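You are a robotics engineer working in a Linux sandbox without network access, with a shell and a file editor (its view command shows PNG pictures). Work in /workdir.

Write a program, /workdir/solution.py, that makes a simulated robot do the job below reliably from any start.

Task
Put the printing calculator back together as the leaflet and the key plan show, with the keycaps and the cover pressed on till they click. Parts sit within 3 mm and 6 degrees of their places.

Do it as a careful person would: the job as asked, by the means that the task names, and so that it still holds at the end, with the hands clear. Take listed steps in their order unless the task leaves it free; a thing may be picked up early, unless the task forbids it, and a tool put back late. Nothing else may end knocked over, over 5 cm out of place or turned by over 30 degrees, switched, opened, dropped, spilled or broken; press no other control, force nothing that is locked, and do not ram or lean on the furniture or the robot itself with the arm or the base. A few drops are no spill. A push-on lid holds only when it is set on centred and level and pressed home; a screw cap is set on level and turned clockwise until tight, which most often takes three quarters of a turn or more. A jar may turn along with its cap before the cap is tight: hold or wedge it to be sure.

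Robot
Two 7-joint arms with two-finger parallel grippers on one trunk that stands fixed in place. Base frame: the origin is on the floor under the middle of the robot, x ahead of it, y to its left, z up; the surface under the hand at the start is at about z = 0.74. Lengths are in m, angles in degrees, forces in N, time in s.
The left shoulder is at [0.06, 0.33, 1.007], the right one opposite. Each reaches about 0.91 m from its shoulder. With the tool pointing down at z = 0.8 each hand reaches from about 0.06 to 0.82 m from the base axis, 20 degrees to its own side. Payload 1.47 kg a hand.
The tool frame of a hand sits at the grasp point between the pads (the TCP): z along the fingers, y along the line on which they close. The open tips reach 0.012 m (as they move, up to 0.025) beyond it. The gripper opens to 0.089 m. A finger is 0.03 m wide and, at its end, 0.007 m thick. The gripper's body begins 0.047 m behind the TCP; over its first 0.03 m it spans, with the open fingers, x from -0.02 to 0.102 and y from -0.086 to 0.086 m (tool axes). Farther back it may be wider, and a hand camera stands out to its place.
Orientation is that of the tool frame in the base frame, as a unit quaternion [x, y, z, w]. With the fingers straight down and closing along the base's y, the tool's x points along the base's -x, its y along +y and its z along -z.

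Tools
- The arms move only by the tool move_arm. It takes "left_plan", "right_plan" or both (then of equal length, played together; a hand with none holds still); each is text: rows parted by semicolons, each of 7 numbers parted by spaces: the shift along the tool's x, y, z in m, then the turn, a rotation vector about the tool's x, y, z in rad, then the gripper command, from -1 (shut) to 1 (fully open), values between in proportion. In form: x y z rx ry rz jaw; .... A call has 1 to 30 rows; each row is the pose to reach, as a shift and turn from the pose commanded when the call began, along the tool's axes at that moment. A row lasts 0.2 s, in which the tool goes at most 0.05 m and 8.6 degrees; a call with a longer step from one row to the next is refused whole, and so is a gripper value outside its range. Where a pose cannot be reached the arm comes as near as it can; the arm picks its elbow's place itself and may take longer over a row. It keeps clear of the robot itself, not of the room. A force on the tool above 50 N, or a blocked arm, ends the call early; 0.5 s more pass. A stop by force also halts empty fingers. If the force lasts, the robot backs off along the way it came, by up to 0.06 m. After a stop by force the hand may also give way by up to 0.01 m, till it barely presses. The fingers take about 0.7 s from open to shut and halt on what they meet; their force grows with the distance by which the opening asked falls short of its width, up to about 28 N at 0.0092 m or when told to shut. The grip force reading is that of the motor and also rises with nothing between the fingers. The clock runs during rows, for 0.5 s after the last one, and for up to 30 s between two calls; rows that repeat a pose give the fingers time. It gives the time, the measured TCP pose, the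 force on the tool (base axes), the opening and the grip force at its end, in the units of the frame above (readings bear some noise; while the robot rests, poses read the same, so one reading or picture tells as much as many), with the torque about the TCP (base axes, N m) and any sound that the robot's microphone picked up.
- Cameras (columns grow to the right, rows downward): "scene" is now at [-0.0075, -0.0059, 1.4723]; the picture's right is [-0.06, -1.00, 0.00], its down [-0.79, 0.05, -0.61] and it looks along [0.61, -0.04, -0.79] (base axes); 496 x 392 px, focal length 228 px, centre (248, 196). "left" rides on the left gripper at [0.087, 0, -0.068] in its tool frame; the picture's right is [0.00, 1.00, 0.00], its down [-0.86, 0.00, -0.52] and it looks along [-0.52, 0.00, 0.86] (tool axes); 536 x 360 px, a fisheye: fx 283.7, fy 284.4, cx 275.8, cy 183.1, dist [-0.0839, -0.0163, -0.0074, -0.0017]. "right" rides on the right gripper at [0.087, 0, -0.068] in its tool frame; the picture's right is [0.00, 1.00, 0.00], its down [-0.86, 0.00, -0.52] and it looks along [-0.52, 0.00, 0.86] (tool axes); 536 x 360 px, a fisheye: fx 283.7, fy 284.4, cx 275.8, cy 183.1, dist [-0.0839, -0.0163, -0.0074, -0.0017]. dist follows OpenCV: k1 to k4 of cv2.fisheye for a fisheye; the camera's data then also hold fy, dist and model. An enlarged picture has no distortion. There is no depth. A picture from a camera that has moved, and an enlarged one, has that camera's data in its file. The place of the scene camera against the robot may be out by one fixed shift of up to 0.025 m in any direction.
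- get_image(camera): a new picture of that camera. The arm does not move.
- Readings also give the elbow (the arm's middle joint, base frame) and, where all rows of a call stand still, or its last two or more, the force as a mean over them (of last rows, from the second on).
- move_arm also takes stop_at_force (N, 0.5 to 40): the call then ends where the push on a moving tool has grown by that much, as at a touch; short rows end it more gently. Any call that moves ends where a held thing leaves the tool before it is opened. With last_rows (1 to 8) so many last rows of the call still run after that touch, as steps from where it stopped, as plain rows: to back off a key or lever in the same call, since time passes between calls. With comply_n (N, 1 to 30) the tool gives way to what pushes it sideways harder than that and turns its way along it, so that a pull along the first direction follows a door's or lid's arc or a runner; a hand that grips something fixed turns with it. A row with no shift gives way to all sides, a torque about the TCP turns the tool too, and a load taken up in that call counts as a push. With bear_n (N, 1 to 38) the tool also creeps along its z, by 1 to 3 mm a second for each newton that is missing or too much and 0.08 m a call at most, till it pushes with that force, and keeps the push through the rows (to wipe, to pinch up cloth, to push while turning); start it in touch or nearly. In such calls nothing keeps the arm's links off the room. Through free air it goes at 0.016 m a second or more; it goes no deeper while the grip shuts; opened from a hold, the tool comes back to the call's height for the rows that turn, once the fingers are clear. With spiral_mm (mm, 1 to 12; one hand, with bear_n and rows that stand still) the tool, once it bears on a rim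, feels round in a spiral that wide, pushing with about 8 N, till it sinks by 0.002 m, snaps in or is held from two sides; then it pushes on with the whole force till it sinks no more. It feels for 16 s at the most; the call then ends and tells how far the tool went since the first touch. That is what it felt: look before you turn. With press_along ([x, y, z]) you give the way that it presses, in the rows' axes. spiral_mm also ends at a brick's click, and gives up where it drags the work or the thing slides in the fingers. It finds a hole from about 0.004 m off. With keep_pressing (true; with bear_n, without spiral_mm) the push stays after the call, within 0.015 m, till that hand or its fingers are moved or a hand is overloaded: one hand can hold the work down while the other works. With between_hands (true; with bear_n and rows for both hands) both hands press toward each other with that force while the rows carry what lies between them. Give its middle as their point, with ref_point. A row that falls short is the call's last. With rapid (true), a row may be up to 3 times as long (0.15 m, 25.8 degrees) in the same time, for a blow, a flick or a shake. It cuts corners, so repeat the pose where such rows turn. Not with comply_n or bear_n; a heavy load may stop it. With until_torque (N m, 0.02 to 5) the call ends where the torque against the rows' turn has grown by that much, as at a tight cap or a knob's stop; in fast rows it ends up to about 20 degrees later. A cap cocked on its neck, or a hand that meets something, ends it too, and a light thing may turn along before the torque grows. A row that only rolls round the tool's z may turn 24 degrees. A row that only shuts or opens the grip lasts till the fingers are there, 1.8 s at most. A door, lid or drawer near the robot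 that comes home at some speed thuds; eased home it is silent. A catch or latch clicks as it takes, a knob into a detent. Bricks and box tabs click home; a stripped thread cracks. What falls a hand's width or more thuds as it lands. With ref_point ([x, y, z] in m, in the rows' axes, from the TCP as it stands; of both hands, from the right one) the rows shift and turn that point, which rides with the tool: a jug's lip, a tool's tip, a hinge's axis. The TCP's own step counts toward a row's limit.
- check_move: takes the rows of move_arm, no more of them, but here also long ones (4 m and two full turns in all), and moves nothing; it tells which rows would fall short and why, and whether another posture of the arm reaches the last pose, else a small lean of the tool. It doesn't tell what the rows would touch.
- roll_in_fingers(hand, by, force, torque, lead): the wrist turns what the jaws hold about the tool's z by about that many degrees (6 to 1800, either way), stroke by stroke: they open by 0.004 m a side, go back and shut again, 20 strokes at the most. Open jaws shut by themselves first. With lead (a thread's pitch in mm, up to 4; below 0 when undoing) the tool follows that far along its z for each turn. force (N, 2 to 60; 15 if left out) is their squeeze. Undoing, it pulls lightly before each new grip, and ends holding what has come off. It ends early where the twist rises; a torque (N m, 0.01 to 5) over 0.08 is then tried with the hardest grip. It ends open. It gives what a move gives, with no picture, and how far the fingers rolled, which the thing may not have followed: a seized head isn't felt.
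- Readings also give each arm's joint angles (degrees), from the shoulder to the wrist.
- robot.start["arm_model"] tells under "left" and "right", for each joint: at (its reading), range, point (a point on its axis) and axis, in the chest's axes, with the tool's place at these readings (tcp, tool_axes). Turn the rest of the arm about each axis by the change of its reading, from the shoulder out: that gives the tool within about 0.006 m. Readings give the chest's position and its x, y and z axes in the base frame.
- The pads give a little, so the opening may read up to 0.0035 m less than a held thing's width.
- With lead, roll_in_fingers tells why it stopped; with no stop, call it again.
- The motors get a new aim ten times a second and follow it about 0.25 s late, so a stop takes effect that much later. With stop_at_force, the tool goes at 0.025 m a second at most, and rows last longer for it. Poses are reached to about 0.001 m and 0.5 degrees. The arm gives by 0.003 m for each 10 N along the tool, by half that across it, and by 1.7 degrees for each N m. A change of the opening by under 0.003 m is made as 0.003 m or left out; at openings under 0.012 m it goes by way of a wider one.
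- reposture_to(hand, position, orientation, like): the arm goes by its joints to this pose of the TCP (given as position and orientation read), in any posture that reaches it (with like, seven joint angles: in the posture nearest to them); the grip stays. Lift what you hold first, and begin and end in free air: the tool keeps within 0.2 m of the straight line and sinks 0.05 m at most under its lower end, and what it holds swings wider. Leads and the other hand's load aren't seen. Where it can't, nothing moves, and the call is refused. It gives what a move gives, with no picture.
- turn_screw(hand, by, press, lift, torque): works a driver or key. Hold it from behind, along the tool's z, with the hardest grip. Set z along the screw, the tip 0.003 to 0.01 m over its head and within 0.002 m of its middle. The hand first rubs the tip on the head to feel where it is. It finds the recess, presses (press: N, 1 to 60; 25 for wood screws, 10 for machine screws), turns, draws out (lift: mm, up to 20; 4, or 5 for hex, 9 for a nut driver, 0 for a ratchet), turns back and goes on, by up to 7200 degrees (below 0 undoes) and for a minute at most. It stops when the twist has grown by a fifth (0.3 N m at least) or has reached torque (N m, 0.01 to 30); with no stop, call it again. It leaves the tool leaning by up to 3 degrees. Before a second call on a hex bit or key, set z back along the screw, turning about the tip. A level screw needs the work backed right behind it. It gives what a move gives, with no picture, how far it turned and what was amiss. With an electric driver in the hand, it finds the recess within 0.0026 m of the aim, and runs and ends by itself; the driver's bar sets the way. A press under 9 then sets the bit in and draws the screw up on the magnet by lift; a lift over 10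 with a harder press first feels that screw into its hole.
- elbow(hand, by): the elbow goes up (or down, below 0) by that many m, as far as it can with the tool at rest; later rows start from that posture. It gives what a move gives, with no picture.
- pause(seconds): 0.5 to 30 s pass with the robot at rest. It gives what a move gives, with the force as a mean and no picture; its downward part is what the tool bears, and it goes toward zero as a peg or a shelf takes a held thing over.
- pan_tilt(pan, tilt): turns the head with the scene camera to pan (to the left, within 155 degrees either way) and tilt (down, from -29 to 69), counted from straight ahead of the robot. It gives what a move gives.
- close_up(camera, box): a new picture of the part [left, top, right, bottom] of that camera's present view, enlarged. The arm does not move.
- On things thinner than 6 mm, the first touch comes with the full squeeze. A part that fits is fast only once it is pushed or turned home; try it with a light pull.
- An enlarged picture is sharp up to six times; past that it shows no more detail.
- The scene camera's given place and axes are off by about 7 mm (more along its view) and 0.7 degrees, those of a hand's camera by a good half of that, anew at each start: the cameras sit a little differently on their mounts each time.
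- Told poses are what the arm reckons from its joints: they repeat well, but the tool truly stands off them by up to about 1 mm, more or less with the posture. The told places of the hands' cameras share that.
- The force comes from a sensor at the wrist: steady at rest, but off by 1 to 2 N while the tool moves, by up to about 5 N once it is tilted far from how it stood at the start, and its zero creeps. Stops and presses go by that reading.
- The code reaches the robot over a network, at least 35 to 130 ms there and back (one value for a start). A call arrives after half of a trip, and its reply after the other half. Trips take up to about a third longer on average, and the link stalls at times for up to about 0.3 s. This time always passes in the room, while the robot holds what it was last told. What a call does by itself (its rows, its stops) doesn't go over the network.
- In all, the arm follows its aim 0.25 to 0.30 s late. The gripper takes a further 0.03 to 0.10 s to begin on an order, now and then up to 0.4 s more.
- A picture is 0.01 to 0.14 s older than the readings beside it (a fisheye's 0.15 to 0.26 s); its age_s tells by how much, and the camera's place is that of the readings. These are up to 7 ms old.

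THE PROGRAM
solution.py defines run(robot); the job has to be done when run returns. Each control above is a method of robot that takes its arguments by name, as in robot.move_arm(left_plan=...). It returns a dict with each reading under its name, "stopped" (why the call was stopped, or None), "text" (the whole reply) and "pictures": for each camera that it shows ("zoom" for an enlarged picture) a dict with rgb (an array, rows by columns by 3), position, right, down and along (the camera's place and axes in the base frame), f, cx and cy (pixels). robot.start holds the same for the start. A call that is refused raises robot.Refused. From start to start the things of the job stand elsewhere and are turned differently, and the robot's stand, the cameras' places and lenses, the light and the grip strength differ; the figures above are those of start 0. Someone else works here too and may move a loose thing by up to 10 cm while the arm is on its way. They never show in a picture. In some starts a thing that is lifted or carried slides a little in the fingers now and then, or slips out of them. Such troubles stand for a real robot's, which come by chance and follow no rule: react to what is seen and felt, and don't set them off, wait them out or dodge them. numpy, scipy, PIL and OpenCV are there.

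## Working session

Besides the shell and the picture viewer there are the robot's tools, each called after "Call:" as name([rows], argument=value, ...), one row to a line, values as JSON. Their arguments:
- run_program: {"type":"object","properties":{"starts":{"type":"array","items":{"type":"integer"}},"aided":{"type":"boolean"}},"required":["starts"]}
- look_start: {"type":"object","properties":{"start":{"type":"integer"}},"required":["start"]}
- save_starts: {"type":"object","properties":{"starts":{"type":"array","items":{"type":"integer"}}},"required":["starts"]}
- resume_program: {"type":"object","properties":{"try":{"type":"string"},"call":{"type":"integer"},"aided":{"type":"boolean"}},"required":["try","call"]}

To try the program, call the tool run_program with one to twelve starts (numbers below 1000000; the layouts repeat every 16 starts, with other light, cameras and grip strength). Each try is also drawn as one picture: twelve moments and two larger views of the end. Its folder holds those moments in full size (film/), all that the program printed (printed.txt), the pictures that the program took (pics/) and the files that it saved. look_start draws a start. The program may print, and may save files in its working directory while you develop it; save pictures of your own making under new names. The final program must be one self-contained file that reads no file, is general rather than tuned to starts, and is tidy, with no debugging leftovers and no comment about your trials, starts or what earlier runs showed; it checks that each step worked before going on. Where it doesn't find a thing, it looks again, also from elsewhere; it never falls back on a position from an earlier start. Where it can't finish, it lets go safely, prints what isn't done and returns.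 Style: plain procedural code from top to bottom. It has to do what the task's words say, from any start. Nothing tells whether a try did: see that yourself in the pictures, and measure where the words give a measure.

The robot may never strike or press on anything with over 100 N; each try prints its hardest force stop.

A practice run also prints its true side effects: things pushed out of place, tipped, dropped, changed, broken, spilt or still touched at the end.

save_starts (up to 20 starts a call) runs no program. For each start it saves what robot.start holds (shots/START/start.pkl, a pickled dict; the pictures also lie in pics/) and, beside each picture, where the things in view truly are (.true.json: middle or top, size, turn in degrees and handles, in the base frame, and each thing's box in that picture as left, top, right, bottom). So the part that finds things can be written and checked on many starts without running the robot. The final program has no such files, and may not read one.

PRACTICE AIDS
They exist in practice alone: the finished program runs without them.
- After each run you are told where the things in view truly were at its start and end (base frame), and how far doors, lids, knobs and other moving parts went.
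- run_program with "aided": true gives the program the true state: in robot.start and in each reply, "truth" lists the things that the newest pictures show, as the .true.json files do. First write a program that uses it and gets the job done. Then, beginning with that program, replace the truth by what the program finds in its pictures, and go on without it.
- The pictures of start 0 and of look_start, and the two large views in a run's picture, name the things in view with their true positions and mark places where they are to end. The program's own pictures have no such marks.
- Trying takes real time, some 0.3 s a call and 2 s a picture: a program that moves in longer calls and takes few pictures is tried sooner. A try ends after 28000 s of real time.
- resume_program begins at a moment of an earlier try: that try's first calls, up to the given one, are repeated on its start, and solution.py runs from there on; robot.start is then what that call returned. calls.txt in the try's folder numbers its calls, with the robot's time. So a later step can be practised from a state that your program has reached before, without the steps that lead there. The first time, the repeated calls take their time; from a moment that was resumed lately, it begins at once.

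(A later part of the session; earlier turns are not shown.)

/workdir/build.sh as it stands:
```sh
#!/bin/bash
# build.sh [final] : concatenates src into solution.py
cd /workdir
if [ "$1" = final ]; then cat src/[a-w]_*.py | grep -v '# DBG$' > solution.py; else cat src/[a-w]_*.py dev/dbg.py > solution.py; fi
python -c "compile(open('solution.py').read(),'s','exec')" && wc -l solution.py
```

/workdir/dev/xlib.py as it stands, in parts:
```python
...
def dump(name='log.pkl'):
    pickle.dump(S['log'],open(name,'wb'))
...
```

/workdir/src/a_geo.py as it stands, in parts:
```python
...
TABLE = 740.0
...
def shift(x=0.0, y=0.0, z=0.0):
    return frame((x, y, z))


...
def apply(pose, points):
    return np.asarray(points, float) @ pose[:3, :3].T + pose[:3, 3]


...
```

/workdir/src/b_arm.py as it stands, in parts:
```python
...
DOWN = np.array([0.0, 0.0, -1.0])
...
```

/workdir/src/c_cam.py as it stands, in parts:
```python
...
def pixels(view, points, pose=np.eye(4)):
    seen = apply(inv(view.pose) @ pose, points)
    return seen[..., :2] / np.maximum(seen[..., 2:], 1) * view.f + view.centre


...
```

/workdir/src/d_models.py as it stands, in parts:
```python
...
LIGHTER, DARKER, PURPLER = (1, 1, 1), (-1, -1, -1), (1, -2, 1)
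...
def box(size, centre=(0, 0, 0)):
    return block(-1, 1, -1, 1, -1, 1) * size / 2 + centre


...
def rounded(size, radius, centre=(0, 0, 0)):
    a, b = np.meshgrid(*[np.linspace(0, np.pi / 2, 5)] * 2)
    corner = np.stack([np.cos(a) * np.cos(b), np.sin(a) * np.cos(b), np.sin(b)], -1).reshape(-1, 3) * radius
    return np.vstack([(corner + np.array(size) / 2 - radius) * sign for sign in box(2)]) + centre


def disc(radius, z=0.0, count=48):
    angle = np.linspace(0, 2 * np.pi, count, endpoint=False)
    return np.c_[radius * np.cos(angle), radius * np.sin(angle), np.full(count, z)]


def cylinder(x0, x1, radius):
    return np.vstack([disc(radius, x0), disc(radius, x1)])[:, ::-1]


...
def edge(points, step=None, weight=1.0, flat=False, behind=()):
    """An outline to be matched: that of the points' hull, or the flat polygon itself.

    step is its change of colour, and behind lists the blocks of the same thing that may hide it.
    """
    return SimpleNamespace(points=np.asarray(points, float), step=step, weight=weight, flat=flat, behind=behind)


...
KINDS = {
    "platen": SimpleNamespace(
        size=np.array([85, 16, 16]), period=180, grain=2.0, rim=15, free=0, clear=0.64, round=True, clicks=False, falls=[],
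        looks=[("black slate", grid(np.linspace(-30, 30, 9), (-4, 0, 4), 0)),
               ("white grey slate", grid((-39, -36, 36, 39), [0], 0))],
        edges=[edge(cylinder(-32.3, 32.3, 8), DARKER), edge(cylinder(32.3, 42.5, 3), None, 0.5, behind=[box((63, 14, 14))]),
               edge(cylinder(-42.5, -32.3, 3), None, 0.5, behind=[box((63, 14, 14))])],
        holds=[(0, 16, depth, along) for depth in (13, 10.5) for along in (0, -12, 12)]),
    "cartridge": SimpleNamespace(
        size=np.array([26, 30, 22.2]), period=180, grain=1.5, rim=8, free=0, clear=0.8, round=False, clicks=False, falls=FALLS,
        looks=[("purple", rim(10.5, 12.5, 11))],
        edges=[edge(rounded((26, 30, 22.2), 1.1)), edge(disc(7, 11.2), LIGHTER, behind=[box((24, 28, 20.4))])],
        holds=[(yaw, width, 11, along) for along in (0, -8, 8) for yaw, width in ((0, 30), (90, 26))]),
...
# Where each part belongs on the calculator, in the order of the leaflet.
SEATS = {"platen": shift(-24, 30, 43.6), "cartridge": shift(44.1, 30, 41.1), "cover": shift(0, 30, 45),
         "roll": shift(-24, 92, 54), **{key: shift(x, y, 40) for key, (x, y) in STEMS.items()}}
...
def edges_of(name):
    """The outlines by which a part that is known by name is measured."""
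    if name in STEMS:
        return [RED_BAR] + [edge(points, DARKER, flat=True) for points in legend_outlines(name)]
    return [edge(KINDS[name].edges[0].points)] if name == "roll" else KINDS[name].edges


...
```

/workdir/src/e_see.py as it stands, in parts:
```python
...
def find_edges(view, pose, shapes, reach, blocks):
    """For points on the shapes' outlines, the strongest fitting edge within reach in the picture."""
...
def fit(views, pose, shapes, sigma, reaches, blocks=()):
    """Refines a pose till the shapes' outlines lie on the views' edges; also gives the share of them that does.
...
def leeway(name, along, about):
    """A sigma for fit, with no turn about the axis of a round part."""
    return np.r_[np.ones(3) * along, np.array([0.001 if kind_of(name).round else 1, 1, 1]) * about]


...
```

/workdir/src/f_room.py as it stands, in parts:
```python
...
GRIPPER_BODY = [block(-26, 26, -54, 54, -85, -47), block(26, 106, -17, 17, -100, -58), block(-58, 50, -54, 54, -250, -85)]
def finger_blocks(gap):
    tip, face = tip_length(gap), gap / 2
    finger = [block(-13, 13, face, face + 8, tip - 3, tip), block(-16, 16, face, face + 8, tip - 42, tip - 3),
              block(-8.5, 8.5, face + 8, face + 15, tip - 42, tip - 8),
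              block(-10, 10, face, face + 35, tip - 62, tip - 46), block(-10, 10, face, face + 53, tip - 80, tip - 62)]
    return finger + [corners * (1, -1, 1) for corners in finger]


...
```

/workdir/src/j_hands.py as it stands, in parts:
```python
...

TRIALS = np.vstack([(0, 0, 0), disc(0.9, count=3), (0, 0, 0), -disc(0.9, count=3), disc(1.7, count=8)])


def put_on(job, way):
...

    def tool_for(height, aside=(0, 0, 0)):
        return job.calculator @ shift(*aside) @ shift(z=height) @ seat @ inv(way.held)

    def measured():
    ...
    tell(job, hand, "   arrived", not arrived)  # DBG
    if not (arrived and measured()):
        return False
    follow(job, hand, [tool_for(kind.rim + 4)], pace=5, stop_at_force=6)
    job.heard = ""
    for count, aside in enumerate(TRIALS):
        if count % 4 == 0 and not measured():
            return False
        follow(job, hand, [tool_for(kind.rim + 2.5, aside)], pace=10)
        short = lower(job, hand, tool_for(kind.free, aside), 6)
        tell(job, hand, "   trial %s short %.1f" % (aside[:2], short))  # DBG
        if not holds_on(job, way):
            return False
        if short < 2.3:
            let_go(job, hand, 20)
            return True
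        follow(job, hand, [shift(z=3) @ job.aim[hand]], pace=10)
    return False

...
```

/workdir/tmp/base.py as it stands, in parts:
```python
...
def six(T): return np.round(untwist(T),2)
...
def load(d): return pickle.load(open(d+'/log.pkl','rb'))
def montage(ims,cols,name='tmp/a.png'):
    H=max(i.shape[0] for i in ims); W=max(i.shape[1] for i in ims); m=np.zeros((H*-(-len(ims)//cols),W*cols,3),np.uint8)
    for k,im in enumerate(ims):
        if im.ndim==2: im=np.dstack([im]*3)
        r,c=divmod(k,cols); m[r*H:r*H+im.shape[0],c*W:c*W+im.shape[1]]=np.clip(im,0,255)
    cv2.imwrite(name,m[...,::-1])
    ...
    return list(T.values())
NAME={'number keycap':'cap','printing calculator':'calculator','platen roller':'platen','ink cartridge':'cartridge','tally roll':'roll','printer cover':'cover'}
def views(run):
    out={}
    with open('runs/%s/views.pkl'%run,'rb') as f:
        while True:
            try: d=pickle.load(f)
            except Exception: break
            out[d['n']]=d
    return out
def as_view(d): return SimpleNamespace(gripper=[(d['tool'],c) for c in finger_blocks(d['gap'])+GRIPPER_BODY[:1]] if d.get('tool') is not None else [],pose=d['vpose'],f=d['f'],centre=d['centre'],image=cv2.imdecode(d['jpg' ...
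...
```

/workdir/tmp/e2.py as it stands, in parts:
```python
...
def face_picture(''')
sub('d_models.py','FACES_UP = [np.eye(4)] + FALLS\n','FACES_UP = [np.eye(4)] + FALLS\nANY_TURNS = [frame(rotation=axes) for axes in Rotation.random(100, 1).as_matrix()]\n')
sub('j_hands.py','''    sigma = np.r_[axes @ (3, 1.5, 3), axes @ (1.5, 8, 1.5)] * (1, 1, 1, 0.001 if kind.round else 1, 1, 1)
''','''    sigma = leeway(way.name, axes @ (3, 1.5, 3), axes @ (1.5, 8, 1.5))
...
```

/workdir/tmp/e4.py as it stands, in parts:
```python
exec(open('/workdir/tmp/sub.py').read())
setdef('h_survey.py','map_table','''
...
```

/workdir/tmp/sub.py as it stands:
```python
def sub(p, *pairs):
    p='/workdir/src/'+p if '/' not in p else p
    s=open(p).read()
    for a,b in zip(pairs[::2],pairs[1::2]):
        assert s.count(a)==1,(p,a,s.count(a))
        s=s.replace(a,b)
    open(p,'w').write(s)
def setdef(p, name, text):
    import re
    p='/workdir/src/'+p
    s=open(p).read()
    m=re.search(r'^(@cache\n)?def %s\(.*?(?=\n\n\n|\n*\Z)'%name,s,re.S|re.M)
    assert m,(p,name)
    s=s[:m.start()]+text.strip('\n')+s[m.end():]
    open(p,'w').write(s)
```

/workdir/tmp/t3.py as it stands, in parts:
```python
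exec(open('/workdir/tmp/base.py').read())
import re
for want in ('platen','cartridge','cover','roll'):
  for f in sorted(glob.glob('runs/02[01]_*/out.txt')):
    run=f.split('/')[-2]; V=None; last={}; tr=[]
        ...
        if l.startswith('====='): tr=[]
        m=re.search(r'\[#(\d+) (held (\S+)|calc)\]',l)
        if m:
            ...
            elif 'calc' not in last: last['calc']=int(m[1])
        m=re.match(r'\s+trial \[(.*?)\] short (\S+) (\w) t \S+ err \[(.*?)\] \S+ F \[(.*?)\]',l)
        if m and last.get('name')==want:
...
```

```bash
cd /workdir && cat > tmp/t4.py <<'E'
exec(open('/workdir/tmp/base.py').read())
import re
D={}
for f in sorted(glob.glob('runs/02[01]_*/out.txt')):
    run=f.split('/')[-2]; V=None; last={}
    for l in open(f).read().split('\n'):
        m=re.search(r'\[#(\d+) (held (\S+)|calc)\]',l)
        if m:
            if m[3]: last={'held':int(m[1]),'name':m[3]}
            elif 'calc' not in last: last['calc']=int(m[1])
        m=re.match(r'\s+trial \[(.*?)\] short (\S+) (\w) t \S+ err \[(.*?)\] \S+ F \[(.*?)\]',l)
        if m and last.get('name') in ('platen','cartridge') and float(m[2])<2.3:
            V=V or views(run); d,c=V[last['held']],V[last['calc']]
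            aside=np.r_[[float(x) for x in m[1].split()],0]; err=np.array([float(x) for x in m[4].split()])
            D.setdefault(last['name'],[]).append((run,d,d['extra'][:3,:3].T@(c['pose'][:3,:3]@aside+err*(1,1,0))))
pickle.dump(D,open('tmp/t4.pkl','wb'))
ims=[]
for name in D:
  for run,d,need in D[name][:3]:
    v=as_view(d); k=600/v.image.shape[1]; im=cv2.resize(np.clip(255*(v.image/255)**0.6,0,255).astype(np.uint8),None,fx=k,fy=k,interpolation=cv2.INTER_CUBIC)
    v.gripper=[(d['extra'],b) for b in finger_blocks(30 if name=='cartridge' else 16)+GRIPPER_BODY[:1]]
    pts,at,outw,w,sc=find_edges(v,d['pose'],edges_of(name),0.6,[])
    miss=((pixels(v,pts,d['pose'])-at)*outw).sum(1)
    for a,e,ww in zip(pixels(v,pts,d['pose'])*k,miss,w): cv2.circle(im,tuple((a*16-8).astype(int)),14,(0,255,0) if abs(e)<0.8 and ww>0 else (255,0,0) if e>0 and ww>0 else (0,120,255) if ww>0 else (255,255,0),-1,16,4)
    ims.append(im); print(name,run,need,six(inv(d['extra'])@d['pose']),v.image.shape)
montage(ims,3)
E
timeout 500 python tmp/t4.py | cut -c1-220; grep -h "held cartridge\|held platen" runs/021*/out.txt | grep share | cut -c1-120 | head -40
```

```text
platen 020_start55 [0.29 0.1  0.01] [  -0.08    1.     20.62 -179.93    0.13   -1.6 ] (536, 536, 3)
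platen 020_start57 [0.04 0.13 0.  ] [ -0.21   0.74  19.58 179.86  -0.81   1.71] (536, 536, 3)
platen 020_start62 [-0.95  0.14 -0.21] [ 13.    -1.14  23.9    0.49 166.13   0.11] (536, 536, 3)
cartridge 020_start55 [-1.44 -0.32  0.02] [  -1.83    1.16   25.15 -179.79    0.22    1.35] (536, 536, 3)
cartridge 020_start57 [-0.73 -0.14  0.01] [   0.01    0.71   26.52   -0.16 -179.54    0.71] (536, 536, 3)
cartridge 020_start62 [-1.49 -0.26 -0.01] [  -0.62   -1.02   25.15 -179.78   -0.25   -0.13] (536, 536, 3)
   held platen share 0.70 (0.0, 0.0) change [ 0.11  1.   -0.68 -0.   -1.17  0.17]
   held platen share 0.72 (0.0, 3.0) change [-1.52 -0.03  3.79  0.    0.29 -0.23]
   held cartridge share 0.90 (0.0, 0.0) change [ 0.14 -0.44  0.83 -0.11  0.09 -0.43]
   held cartridge share 0.83 (3.0, -6.0) change [ 0.05 -0.38 -0.51  0.18  0.19  0.01]
   held platen share 0.70 (0.0, 0.0) change [-1.31  0.51 -1.13  0.   -0.68  0.08]
   held platen share 0.68 (0.0, 0.0) change [ 0.31 -0.21 -0.1  -0.   -0.03  0.06]
   held cartridge share 0.90 (0.0, 0.0) change [-1.58  0.5   0.75  0.02  0.91  0.01]
   held cartridge share 0.92 (0.0, 0.0) change [ 0.46 -0.19 -0.61  0.19 -0.24  0.05]
   held platen share 0.77 (0.0, 0.0) change [-1.38 -0.91  0.25  0.01  1.59  0.12]
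   held platen share 0.75 (0.0, 0.0) change [ 0.16 -0.05 -0.03 -0.01  0.05 -0.2 ]
   held cartridge share 0.92 (0.0, 0.0) change [ 0.44 -0.77  0.1  -0.54  0.55 -0.19]
   held cartridge share 0.88 (0.0, 0.0) change [ 0.04  0.28 -0.13  0.02  0.22 -0.29]
   held platen share 0.64 (0.0, 0.0) change [-2.92 -1.07  0.8   0.    1.57 -0.16]
   held platen share 0.69 (-3.0, 3.0) change [-2.12  0.03  2.95 -0.02 -2.55 -0.36]
   held platen share 0.77 (0.0, 0.0) change [-0.02 -0.02 -0.13 -0.    0.41  0.2 ]
   held platen share 0.76 (0.0, 0.0) change [ 0.22  0.13 -0.57  0.    0.29  0.09]
   held cartridge share 0.89 (0.0, 0.0) change [-0.58 -0.69  0.78  0.23  0.63 -0.28]
   held cartridge share 0.88 (0.0, 0.0) change [-0.21 -0.12  0.03 -0.1  -0.05 -0.08]
   held platen share 0.70 (0.0, 0.0) change [ 0.18 -0.22  0.96  0.    1.79  0.11]
   held platen share 0.72 (0.0, 0.0) change [-0.18  0.05  0.37  0.   -0.33  0.  ]
   held cartridge share 0.91 (0.0, 0.0) change [0.14 0.89 0.53 0.07 0.65 0.06]
   held cartridge share 0.89 (0.0, 0.0) change [-0.1  -0.07 -0.13 -0.06 -0.05 -0.06]
   held platen share 0.82 (0.0, 0.0) change [-0.39  0.05 -0.29  0.   -1.47 -0.03]
   held platen share 0.78 (0.0, 0.0) change [ 0.02 -0.11  0.02 -0.    0.05  0.03]
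   held cartridge share 0.93 (0.0, 0.0) change [-0.8  -0.21 -0.12  0.15  1.03  0.27]
   held cartridge share 0.93 (0.0, 0.0) change [-0.04  0.12  0.21  0.08 -0.23 -0.11]
   held platen share 0.89 (0.0, 0.0) change [ 1.85 -0.89 -1.23  0.08  3.63 -0.22]
   held platen share 0.82 (0.0, 0.0) change [ 0.02 -0.21  0.01 -0.01  0.34  0.03]
   held cartridge share 0.86 (0.0, 0.0) change [-1.2  -0.85  1.09 -0.16  0.59 -0.24]
   held cartridge share 0.89 (0.0, 0.0) change [ 0.31 -0.1  -0.18  0.22  0.11  0.22]
   held platen share 0.73 (-3.0, 0.0) change [-3.18  1.2   0.92 -0.    1.57 -0.42]
   held platen share 0.66 (0.0, 0.0) change [ 0.22  0.18 -0.03 -0.01  0.05 -0.5 ]
   held cartridge share 0.92 (0.0, 0.0) change [-0.5   1.46  1.17  0.36  0.88 -0.18]
   held cartridge share 0.90 (0.0, 0.0) change [-0.22 -0.32  0.39 -0.29 -0.01 -0.12]
   held platen share 0.92 (0.0, 0.0) change [ 0.21 -0.82 -0.36  0.04 -1.49 -0.22]
   held platen share 0.88 (0.0, 0.0) change [-0.48  0.11  0.18  0.03 -0.36 -0.17]
   held platen share 0.90 (0.0, 0.0) change [ 0.21 -0.1  -0.02 -0.04  0.08  0.19]
   held cartridge share 0.89 (0.0, 0.0) change [-2.67 -0.77  0.86 -0.05  0.69  0.15]
   held cartridge share 0.89 (0.0, 0.0) change [-0.17 -0.23 -0.54  0.08  0.2   0.11]
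```

View /workdir/tmp/a.png

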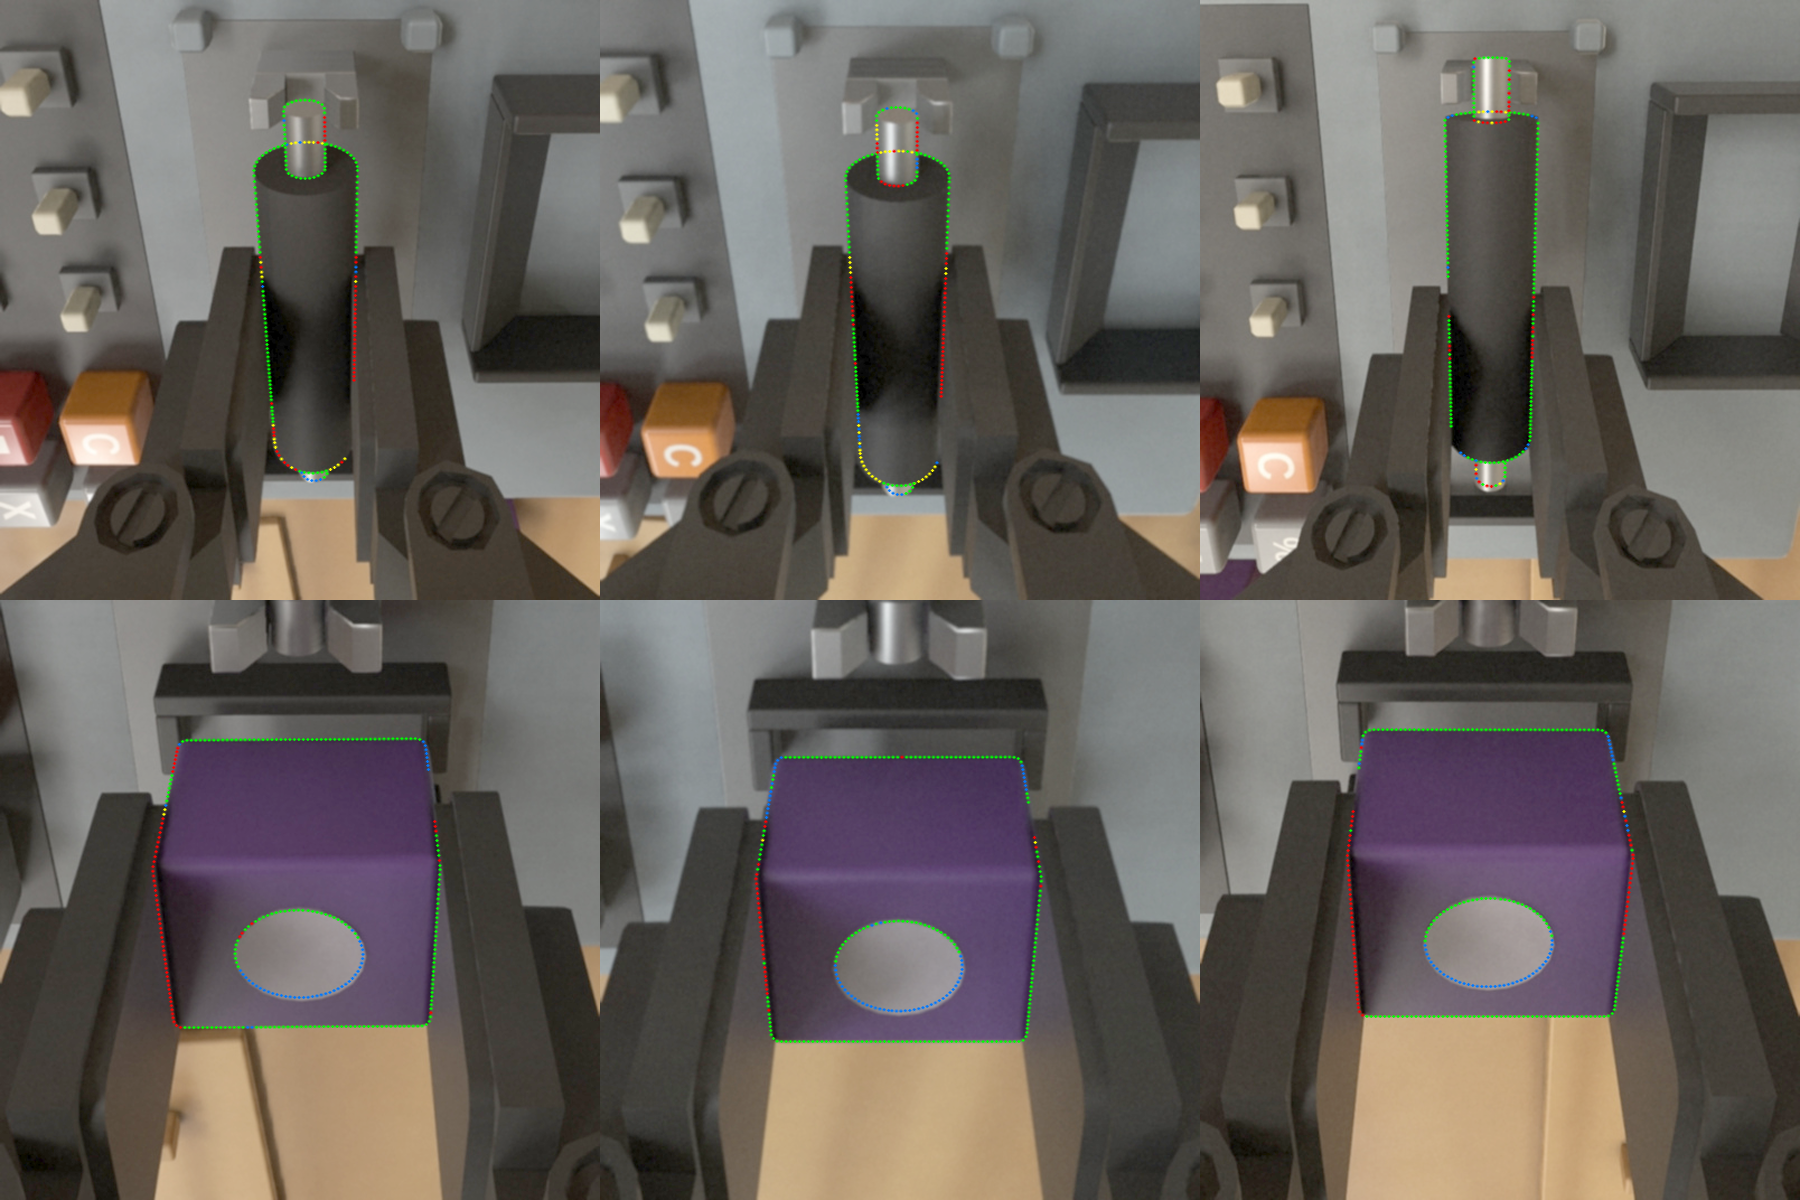

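```bash
cd /workdir && cat > tmp/t5.py <<'E'
exec(open('/workdir/tmp/base.py').read())
D=pickle.load(open('tmp/t4.pkl','rb'))
def prep(name,gap):
    out=[]
    for run,d,need in D[name]:
        v=as_view(d); v.gripper=[(d['extra'],b) for b in finger_blocks(gap)+GRIPPER_BODY[:1]]; out.append((v,d['pose'],d['extra'],need))
    return out
def test(name,data,shapes,reaches,show=False):
    R=[]
    for v,pose,tool,need in data:
        held=inv(tool)@pose; axes=abs(held[:3,:3].T); sigma=leeway(name,axes@(3,1.5,3),axes@(1.5,8,1.5))
        p,s=fit([v],pose,shapes,sigma,reaches)
        bottom=(0,0,-KINDS[name].size[2]/2*(name!='platen'))
        ch=tool[:3,:3].T@(apply(p,bottom)-apply(pose,bottom)); R.append(np.r_[need[:2]+ch[:2],ch[2],s,(inv(tool)@p)[2,3]])
    R=np.array(R)
    if show: print(R)
    return 'mean %s sd %s'%(R.mean(0),R.std(0))
C=prep('cartridge',30)
def cart(sx=26,sy=30,sz=22.2,r=1.1,dr=7,dz=11.2,w=1): return [edge(rounded((sx,sy,sz),r),None,w), edge(disc(dr,dz), LIGHTER, behind=[box((24, 28, 20.4))])]
re_=(2.1,1.2,.7,.4)
print('base',test('cartridge',C,cart(),re_))
for k in (dict(sz=22),dict(sz=22,dz=11),dict(sz=22,dz=11.4),dict(sz=22,dz=11.6),dict(sz=22,r=1.5),dict(sz=22,r=2),dict(sz=22,r=1.5,dz=11.4),dict(sz=22,r=1.5,sy=29.7),dict(sz=22,r=1.5,w=.3),dict(sz=22,r=2,dz=11.4),dict(sz=22,r=2,dz=11.2,sy=29.8)):
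    print(k,test('cartridge',C,cart(**k),re_))
Pl=prep('platen',16)
def plat(b=32.3,r=8,e=42.5,pr=3,w=.5,st=None): return [edge(cylinder(-b,b,r),DARKER),edge(cylinder(b,e,pr),st,w,behind=[box((63,14,14))]),edge(cylinder(-e,-b,pr),st,w,behind=[box((63,14,14))])]
re_=(2.8,1.6,.7,.4)
print('base',test('platen',Pl,plat(),re_,True))
for k in (dict(e=41.2),dict(e=42),dict(b=32,e=42),dict(b=32,e=41),dict(b=32.5,e=42.5),dict(b=33,e=42),dict(b=32,e=42,r=7.9),dict(b=32,e=42,st=LIGHTER),dict(b=32,e=42,r=7.8)):
    print(k,test('platen',Pl,plat(**k),re_))
E
timeout 500 python tmp/t5.py | cut -c1-220; python - <<'E'
import json
for t in json.load(open('/workdir/shots/0/pics/000_scene.true.json'))['things'][:20]: print({k:t[k] for k in t if k in('name','size')})
E
```

```text
base mean [-1.03 -0.28  0.02  0.88 26.11] sd [0.44 0.26 0.04 0.05 1.53]
{'sz': 22} mean [-0.66 -0.29 -0.39  0.86 25.7 ] sd [0.43 0.32 0.06 0.06 1.53]
{'sz': 22, 'dz': 11} mean [-0.54 -0.28 -0.45  0.82 25.65] sd [0.38 0.31 0.13 0.05 1.6 ]
{'sz': 22, 'dz': 11.4} mean [-0.78 -0.28 -0.35  0.9  25.74] sd [0.47 0.34 0.06 0.06 1.47]
{'sz': 22, 'dz': 11.6} mean [-0.89 -0.28 -0.32  0.92 25.78] sd [0.51 0.33 0.1  0.05 1.43]
{'sz': 22, 'r': 1.5} mean [ 0.2  -0.27 -1.33  0.82 24.77] sd [0.39 0.28 0.09 0.04 1.55]
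{'sz': 22, 'r': 2} mean [ 0.13 -0.23 -1.57  0.79 24.52] sd [1.29 0.22 0.87 0.05 1.75]
{'sz': 22, 'r': 1.5, 'dz': 11.4} mean [ 0.07 -0.27 -1.27  0.84 24.83] sd [0.42 0.28 0.09 0.04 1.51]
{'sz': 22, 'r': 1.5, 'sy': 29.7} mean [ 0.21 -0.27 -1.34  0.96 24.75] sd [0.51 0.29 0.14 0.07 1.37]
{'sz': 22, 'r': 1.5, 'w': 0.3} mean [ 0.29 -0.25 -1.44  0.81 24.65] sd [0.44 0.25 0.06 0.05 1.46]
{'sz': 22, 'r': 2, 'dz': 11.4} mean [ 0.03 -0.24 -1.52  0.81 24.57] sd [1.15 0.23 0.74 0.05 1.61]
{'sz': 22, 'r': 2, 'dz': 11.2, 'sy': 29.8} mean [ 0.62 -0.22 -1.98  0.84 24.12] sd [0.97 0.22 0.65 0.04 1.48]
[[ 0.29  0.11  0.01  0.71 20.62]
 [-0.    0.13  0.04  0.66 19.62]
 [-0.93  0.13 -0.03  0.9  23.88]
 [-0.06  0.1   0.03  0.65 21.33]
 [-1.81  0.26  0.09  0.66 23.66]
 [-0.03 -0.08  0.    0.67 18.73]
 [ 0.21 -0.17 -0.01  0.76 20.69]
 [-1.87  0.35  0.05  0.69 22.97]
 [-0.74 -0.22  0.01  0.72 21.43]
 [ 0.16  0.27  0.    0.78 19.97]
 [-0.99  0.17  0.02  0.82 25.64]
 [-1.28 -0.01 -0.01  0.67 21.03]
 [-0.31 -0.28 -0.04  0.9  22.69]]
base mean [-0.57  0.06  0.01  0.74 21.71] sd [0.73 0.19 0.03 0.08 1.87]
{'e': 41.2} mean [-0.57  0.06 -0.02  0.7  21.69] sd [0.77 0.19 0.05 0.09 1.87]
{'e': 42} mean [-0.57  0.06  0.02  0.71 21.72] sd [0.76 0.19 0.08 0.08 1.89]
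{'b': 32, 'e': 42} mean [-0.25  0.05 -0.15  0.71 21.55] sd [0.77 0.2  0.15 0.08 1.89]
{'b': 32, 'e': 41} mean [-0.25  0.04 -0.17  0.67 21.53] sd [0.78 0.19 0.12 0.08 1.88]
{'b': 32.5, 'e': 42.5} mean [-0.8   0.06  0.1   0.74 21.8 ] sd [0.81 0.18 0.05 0.09 1.86]
{'b': 33, 'e': 42} mean [-1.26  0.06  0.31  0.7  22.01] sd [0.76 0.19 0.18 0.1  1.87]
{'b': 32, 'e': 42, 'r': 7.9} mean [ 0.09  0.08 -0.58  0.74 21.13] sd [0.9  0.22 0.44 0.09 1.89]
{'b': 32, 'e': 42, 'st': (1, 1, 1)} mean [-0.24  0.04 -0.25  0.66 21.45] sd [0.77 0.19 0.31 0.09 1.82]
{'b': 32, 'e': 42, 'r': 7.8} mean [-0.2   0.05 -0.27  0.76 21.43] sd [0.56 0.23 0.84 0.08 1.27]
{'name': 'printing calculator', 'size': [0.17, 0.244, 0.051]}
{'name': 'platen roller', 'size': [0.082, 0.016, 0.016]}
{'name': 'ink cartridge', 'size': [0.026, 0.03, 0.022]}
{'name': 'tally roll', 'size': [0.057, 0.048, 0.048]}
{'name': 'number keycap', 'size': [0.018, 0.018, 0.015]}
{'name': 'number keycap', 'size': [0.018, 0.018, 0.015]}
{'name': 'number keycap', 'size': [0.018, 0.018, 0.015]}
{'name': 'number keycap', 'size': [0.018, 0.018, 0.015]}
{'name': 'number keycap', 'size': [0.018, 0.018, 0.015]}
{'name': 'number keycap', 'size': [0.018, 0.018, 0.015]}
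{'name': 'number keycap', 'size': [0.018, 0.018, 0.015]}
{'name': 'number keycap', 'size': [0.018, 0.018, 0.015]}
{'name': 'number keycap', 'size': [0.018, 0.018, 0.015]}
{'name': 'number keycap', 'size': [0.018, 0.018, 0.015]}
{'name': 'number keycap', 'size': [0.018, 0.018, 0.015]}
{'name': 'number keycap', 'size': [0.018, 0.018, 0.015]}
```

```bash
cd /workdir && python - <<'E'
s=open('tmp/t5.py').read()
a=s.index("print('base',test('cartridge'"); b=s.index("Pl=prep")
s=s[:a]+"""for k in (dict(sz=22,r=1.4,sy=29.7,dz=11.35),dict(sz=22,r=1.5,sy=29.7,dz=11.4),dict(sz=22,r=1.4,sy=29.8,dz=11.3),dict(sz=22,r=1.3,sy=29.6,dz=11.3)):
    print(k,test('cartridge',C,cart(**k),re_))
"""+s[b:]
a=s.index("print('base',test('platen'")
s=s[:a]+"""for k in (dict(r=7.9),dict(r=7.8),dict(r=7.7),dict(r=7.8,b=32.1),dict(r=7.8,pr=2.9),dict(r=7.8,w=1),dict(r=7.8,w=1,e=42),dict(r=7.8,w=1,e=41.5),dict(r=7.8,w=1,e=41),dict(r=7.7,w=1,e=42,b=32),dict(r=7.9,w=2,e=42,b=32),dict(r=7.9,w=2,e=41,b=32)):
    print(k,test('platen',Pl,plat(**k),re_))
"""
open('tmp/t6.py','w').write(s)
E
timeout 500 python tmp/t6.py | cut -c1-220
```

```text
{'sz': 22, 'r': 1.4, 'sy': 29.7, 'dz': 11.35} mean [-0.12 -0.25 -1.05  0.96 25.04] sd [0.56 0.24 0.19 0.07 1.32]
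{'sz': 22, 'r': 1.5, 'sy': 29.7, 'dz': 11.4} mean [ 0.06 -0.27 -1.27  0.96 24.83] sd [0.54 0.27 0.2  0.07 1.34]
{'sz': 22, 'r': 1.4, 'sy': 29.8, 'dz': 11.3} mean [-0.07 -0.29 -1.08  0.95 25.01] sd [0.5  0.3  0.12 0.07 1.4 ]
{'sz': 22, 'r': 1.3, 'sy': 29.6, 'dz': 11.3} mean [-0.27 -0.23 -0.86  0.95 25.23] sd [0.61 0.21 0.25 0.07 1.26]
{'r': 7.9} mean [-0.32  0.09 -0.31  0.79 21.4 ] sd [0.8  0.21 0.43 0.1  1.84]
{'r': 7.8} mean [-0.53  0.06 -0.18  0.78 21.52] sd [0.52 0.23 0.79 0.06 1.25]
{'r': 7.7} mean [ 0.1   0.06 -0.96  0.75 20.74] sd [0.48 0.23 0.89 0.06 1.18]
{'r': 7.8, 'b': 32.1} mean [-0.26  0.05 -0.29  0.75 21.41] sd [0.55 0.24 0.79 0.07 1.29]
{'r': 7.8, 'pr': 2.9} mean [-0.42  0.04 -0.27  0.77 21.43] sd [0.46 0.24 0.78 0.06 1.32]
{'r': 7.8, 'w': 1} mean [-0.42  0.06 -0.23  0.79 21.47] sd [0.47 0.23 0.66 0.06 1.36]
{'r': 7.8, 'w': 1, 'e': 42} mean [-0.35  0.05 -0.27  0.75 21.43] sd [0.55 0.23 0.7  0.07 1.39]
{'r': 7.8, 'w': 1, 'e': 41.5} mean [-0.31  0.05 -0.24  0.74 21.46] sd [0.64 0.23 0.7  0.08 1.42]
{'r': 7.8, 'w': 1, 'e': 41} mean [-0.31  0.05 -0.26  0.74 21.44] sd [0.62 0.23 0.67 0.08 1.42]
{'r': 7.7, 'w': 1, 'e': 42, 'b': 32} mean [ 0.4   0.06 -1.02  0.74 20.68] sd [0.51 0.23 0.75 0.06 1.5 ]
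{'r': 7.9, 'w': 2, 'e': 42, 'b': 32} mean [ 0.06  0.07 -0.32  0.75 21.38] sd [0.82 0.21 0.53 0.09 2.15]
{'r': 7.9, 'w': 2, 'e': 41, 'b': 32} mean [ 0.02  0.05 -0.3   0.72 21.4 ] sd [0.79 0.2  0.63 0.08 1.67]
```

```bash
cd /workdir && cat > tmp/t7.py <<'E'
exec(open('/workdir/tmp/t5.py').read().split("C=prep")[0])
def cart(sx=26,sy=30,sz=22.2,r=1.1,dr=7,dz=11.2,w=1): return [edge(rounded((sx,sy,sz),r),None,w), edge(disc(dr,dz), LIGHTER, behind=[box((24, 28, 20.4))])]
def plat(b=32.3,r=8,e=42.5,pr=3,w=.5,st=None): return [edge(cylinder(-b,b,r),DARKER),edge(cylinder(b,e,pr),st,w,behind=[box((63,14,14))]),edge(cylinder(-e,-b,pr),st,w,behind=[box((63,14,14))])]
T={'platen':[],'cartridge':[]}
for f in sorted(glob.glob('runs/02[01]_*/out.txt')):
    run=f.split('/')[-2]
    if not os.path.exists('runs/%s/views.pkl'%run): continue
    for d in views(run).values():
        t=d['tag'].split()
        if t[0]=='locate' and t[1] in T and d['pose'][2,3]<760: T[t[1]].append(d)
def ev(name,shapes):
    R=[]
    for d in T[name]:
        v=as_view(d); p,s=fit([v],d['pose'],shapes,leeway(name,(8,8,.7),(.3,.3,10)),(1.5,.8,.5)); R.append((s,p[2,3]-TABLE))
    R=np.array(R); return len(R),R.mean(0),np.percentile(R[:,0],(0,5,10,25))
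print(ev('cartridge',cart())); print(ev('cartridge',cart(sz=22,r=1.4,sy=29.8,dz=11.3)))
for k in ({},dict(r=7.8,w=1,b=32.2),dict(r=7.9,w=1,b=32.2),dict(r=7.8,w=1,b=32.2,e=41),dict(r=7.8,w=1,b=32.2,e=42),dict(r=7.8,w=1,b=32,e=41),dict(r=7.8,w=1,b=32.2,e=43)): print(k,ev('platen',plat(**k)))
E
timeout 500 python tmp/t7.py | cut -c1-220
```

```text
(38, array([ 0.87, 10.71]), array([0.06, 0.19, 0.62, 0.91]))
(38, array([ 0.87, 10.98]), array([0.08, 0.18, 0.59, 0.91]))
{} (55, array([0.75, 7.56]), array([0.52, 0.6 , 0.63, 0.67]))
{'r': 7.8, 'w': 1, 'b': 32.2} (55, array([0.72, 7.66]), array([0.47, 0.51, 0.58, 0.65]))
{'r': 7.9, 'w': 1, 'b': 32.2} (55, array([0.75, 7.63]), array([0.54, 0.62, 0.63, 0.67]))
{'r': 7.8, 'w': 1, 'b': 32.2, 'e': 41} (55, array([0.71, 7.65]), array([0.5 , 0.51, 0.58, 0.65]))
{'r': 7.8, 'w': 1, 'b': 32.2, 'e': 42} (55, array([0.71, 7.65]), array([0.48, 0.55, 0.58, 0.65]))
{'r': 7.8, 'w': 1, 'b': 32, 'e': 41} (55, array([0.69, 7.65]), array([0.48, 0.51, 0.58, 0.64]))
{'r': 7.8, 'w': 1, 'b': 32.2, 'e': 43} (55, array([0.71, 7.65]), array([0.45, 0.5 , 0.58, 0.65]))
```

```bash
cd /workdir && python - <<'E'
exec(open('tmp/sub.py').read())
sub('d_models.py',
"""        edges=[edge(cylinder(-32.3, 32.3, 8), DARKER), edge(cylinder(32.3, 42.5, 3), None, 0.5, behind=[box((63, 14, 14))]),
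               edge(cylinder(-42.5, -32.3, 3), None, 0.5, behind=[box((63, 14, 14))])],
""","""        edges=[edge(cylinder(-32.2, 32.2, 7.88), DARKER), edge(cylinder(32.2, 42.5, 3), behind=[box((63, 14, 14))]),
               edge(cylinder(-42.5, -32.2, 3), behind=[box((63, 14, 14))])],
""",
"size=np.array([26, 30, 22.2])","size=np.array([26, 30, 22])",
"edge(rounded((26, 30, 22.2), 1.1)), edge(disc(7, 11.2), LIGHTER","edge(rounded((26, 29.8, 22), 1.4)), edge(disc(7, 11.3), LIGHTER",
"shift(44.1, 30, 41.1)","shift(44.1, 30, 41)")
sub('j_hands.py',
"""TRIALS = np.vstack([(0, 0, 0), disc(0.9, count=3), (0, 0, 0), -disc(0.9, count=3), disc(1.7, count=8)])
""","""# Where to feel for a seat: along the pads, which is how the camera looks and is least sure, and across them.
TRIALS = [(0, 0), (1, 0), (-1, 0), (0, 0.8), (0, -0.8), (2, 0), (-2, 0), (1, -0.8), (-1, 0.8), (1, 0.8), (-1, -0.8),
          (3, 0), (-3, 0), (0, 1.6), (0, -1.6)]
""",
"""    def tool_for(height, aside=(0, 0, 0)):
        return job.calculator @ shift(*aside) @ shift(z=height) @ seat @ inv(way.held)
""","""    def tool_for(height, along=0, across=0):
        tool = job.calculator @ shift(z=height) @ seat @ inv(way.held)
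        return shift(*along * np.cross(DOWN, tool[:3, 1]) + across * tool[:3, 1]) @ tool
""",
"tool_for(kind.rim + 2.5, aside)","tool_for(kind.rim + 2.5, *aside)",
"tool_for(kind.free, aside)","tool_for(kind.free, *aside)",
"(aside[:2], short)","(np.array(aside,float), short)")
E
./build.sh
```

```text
1769 solution.py
```

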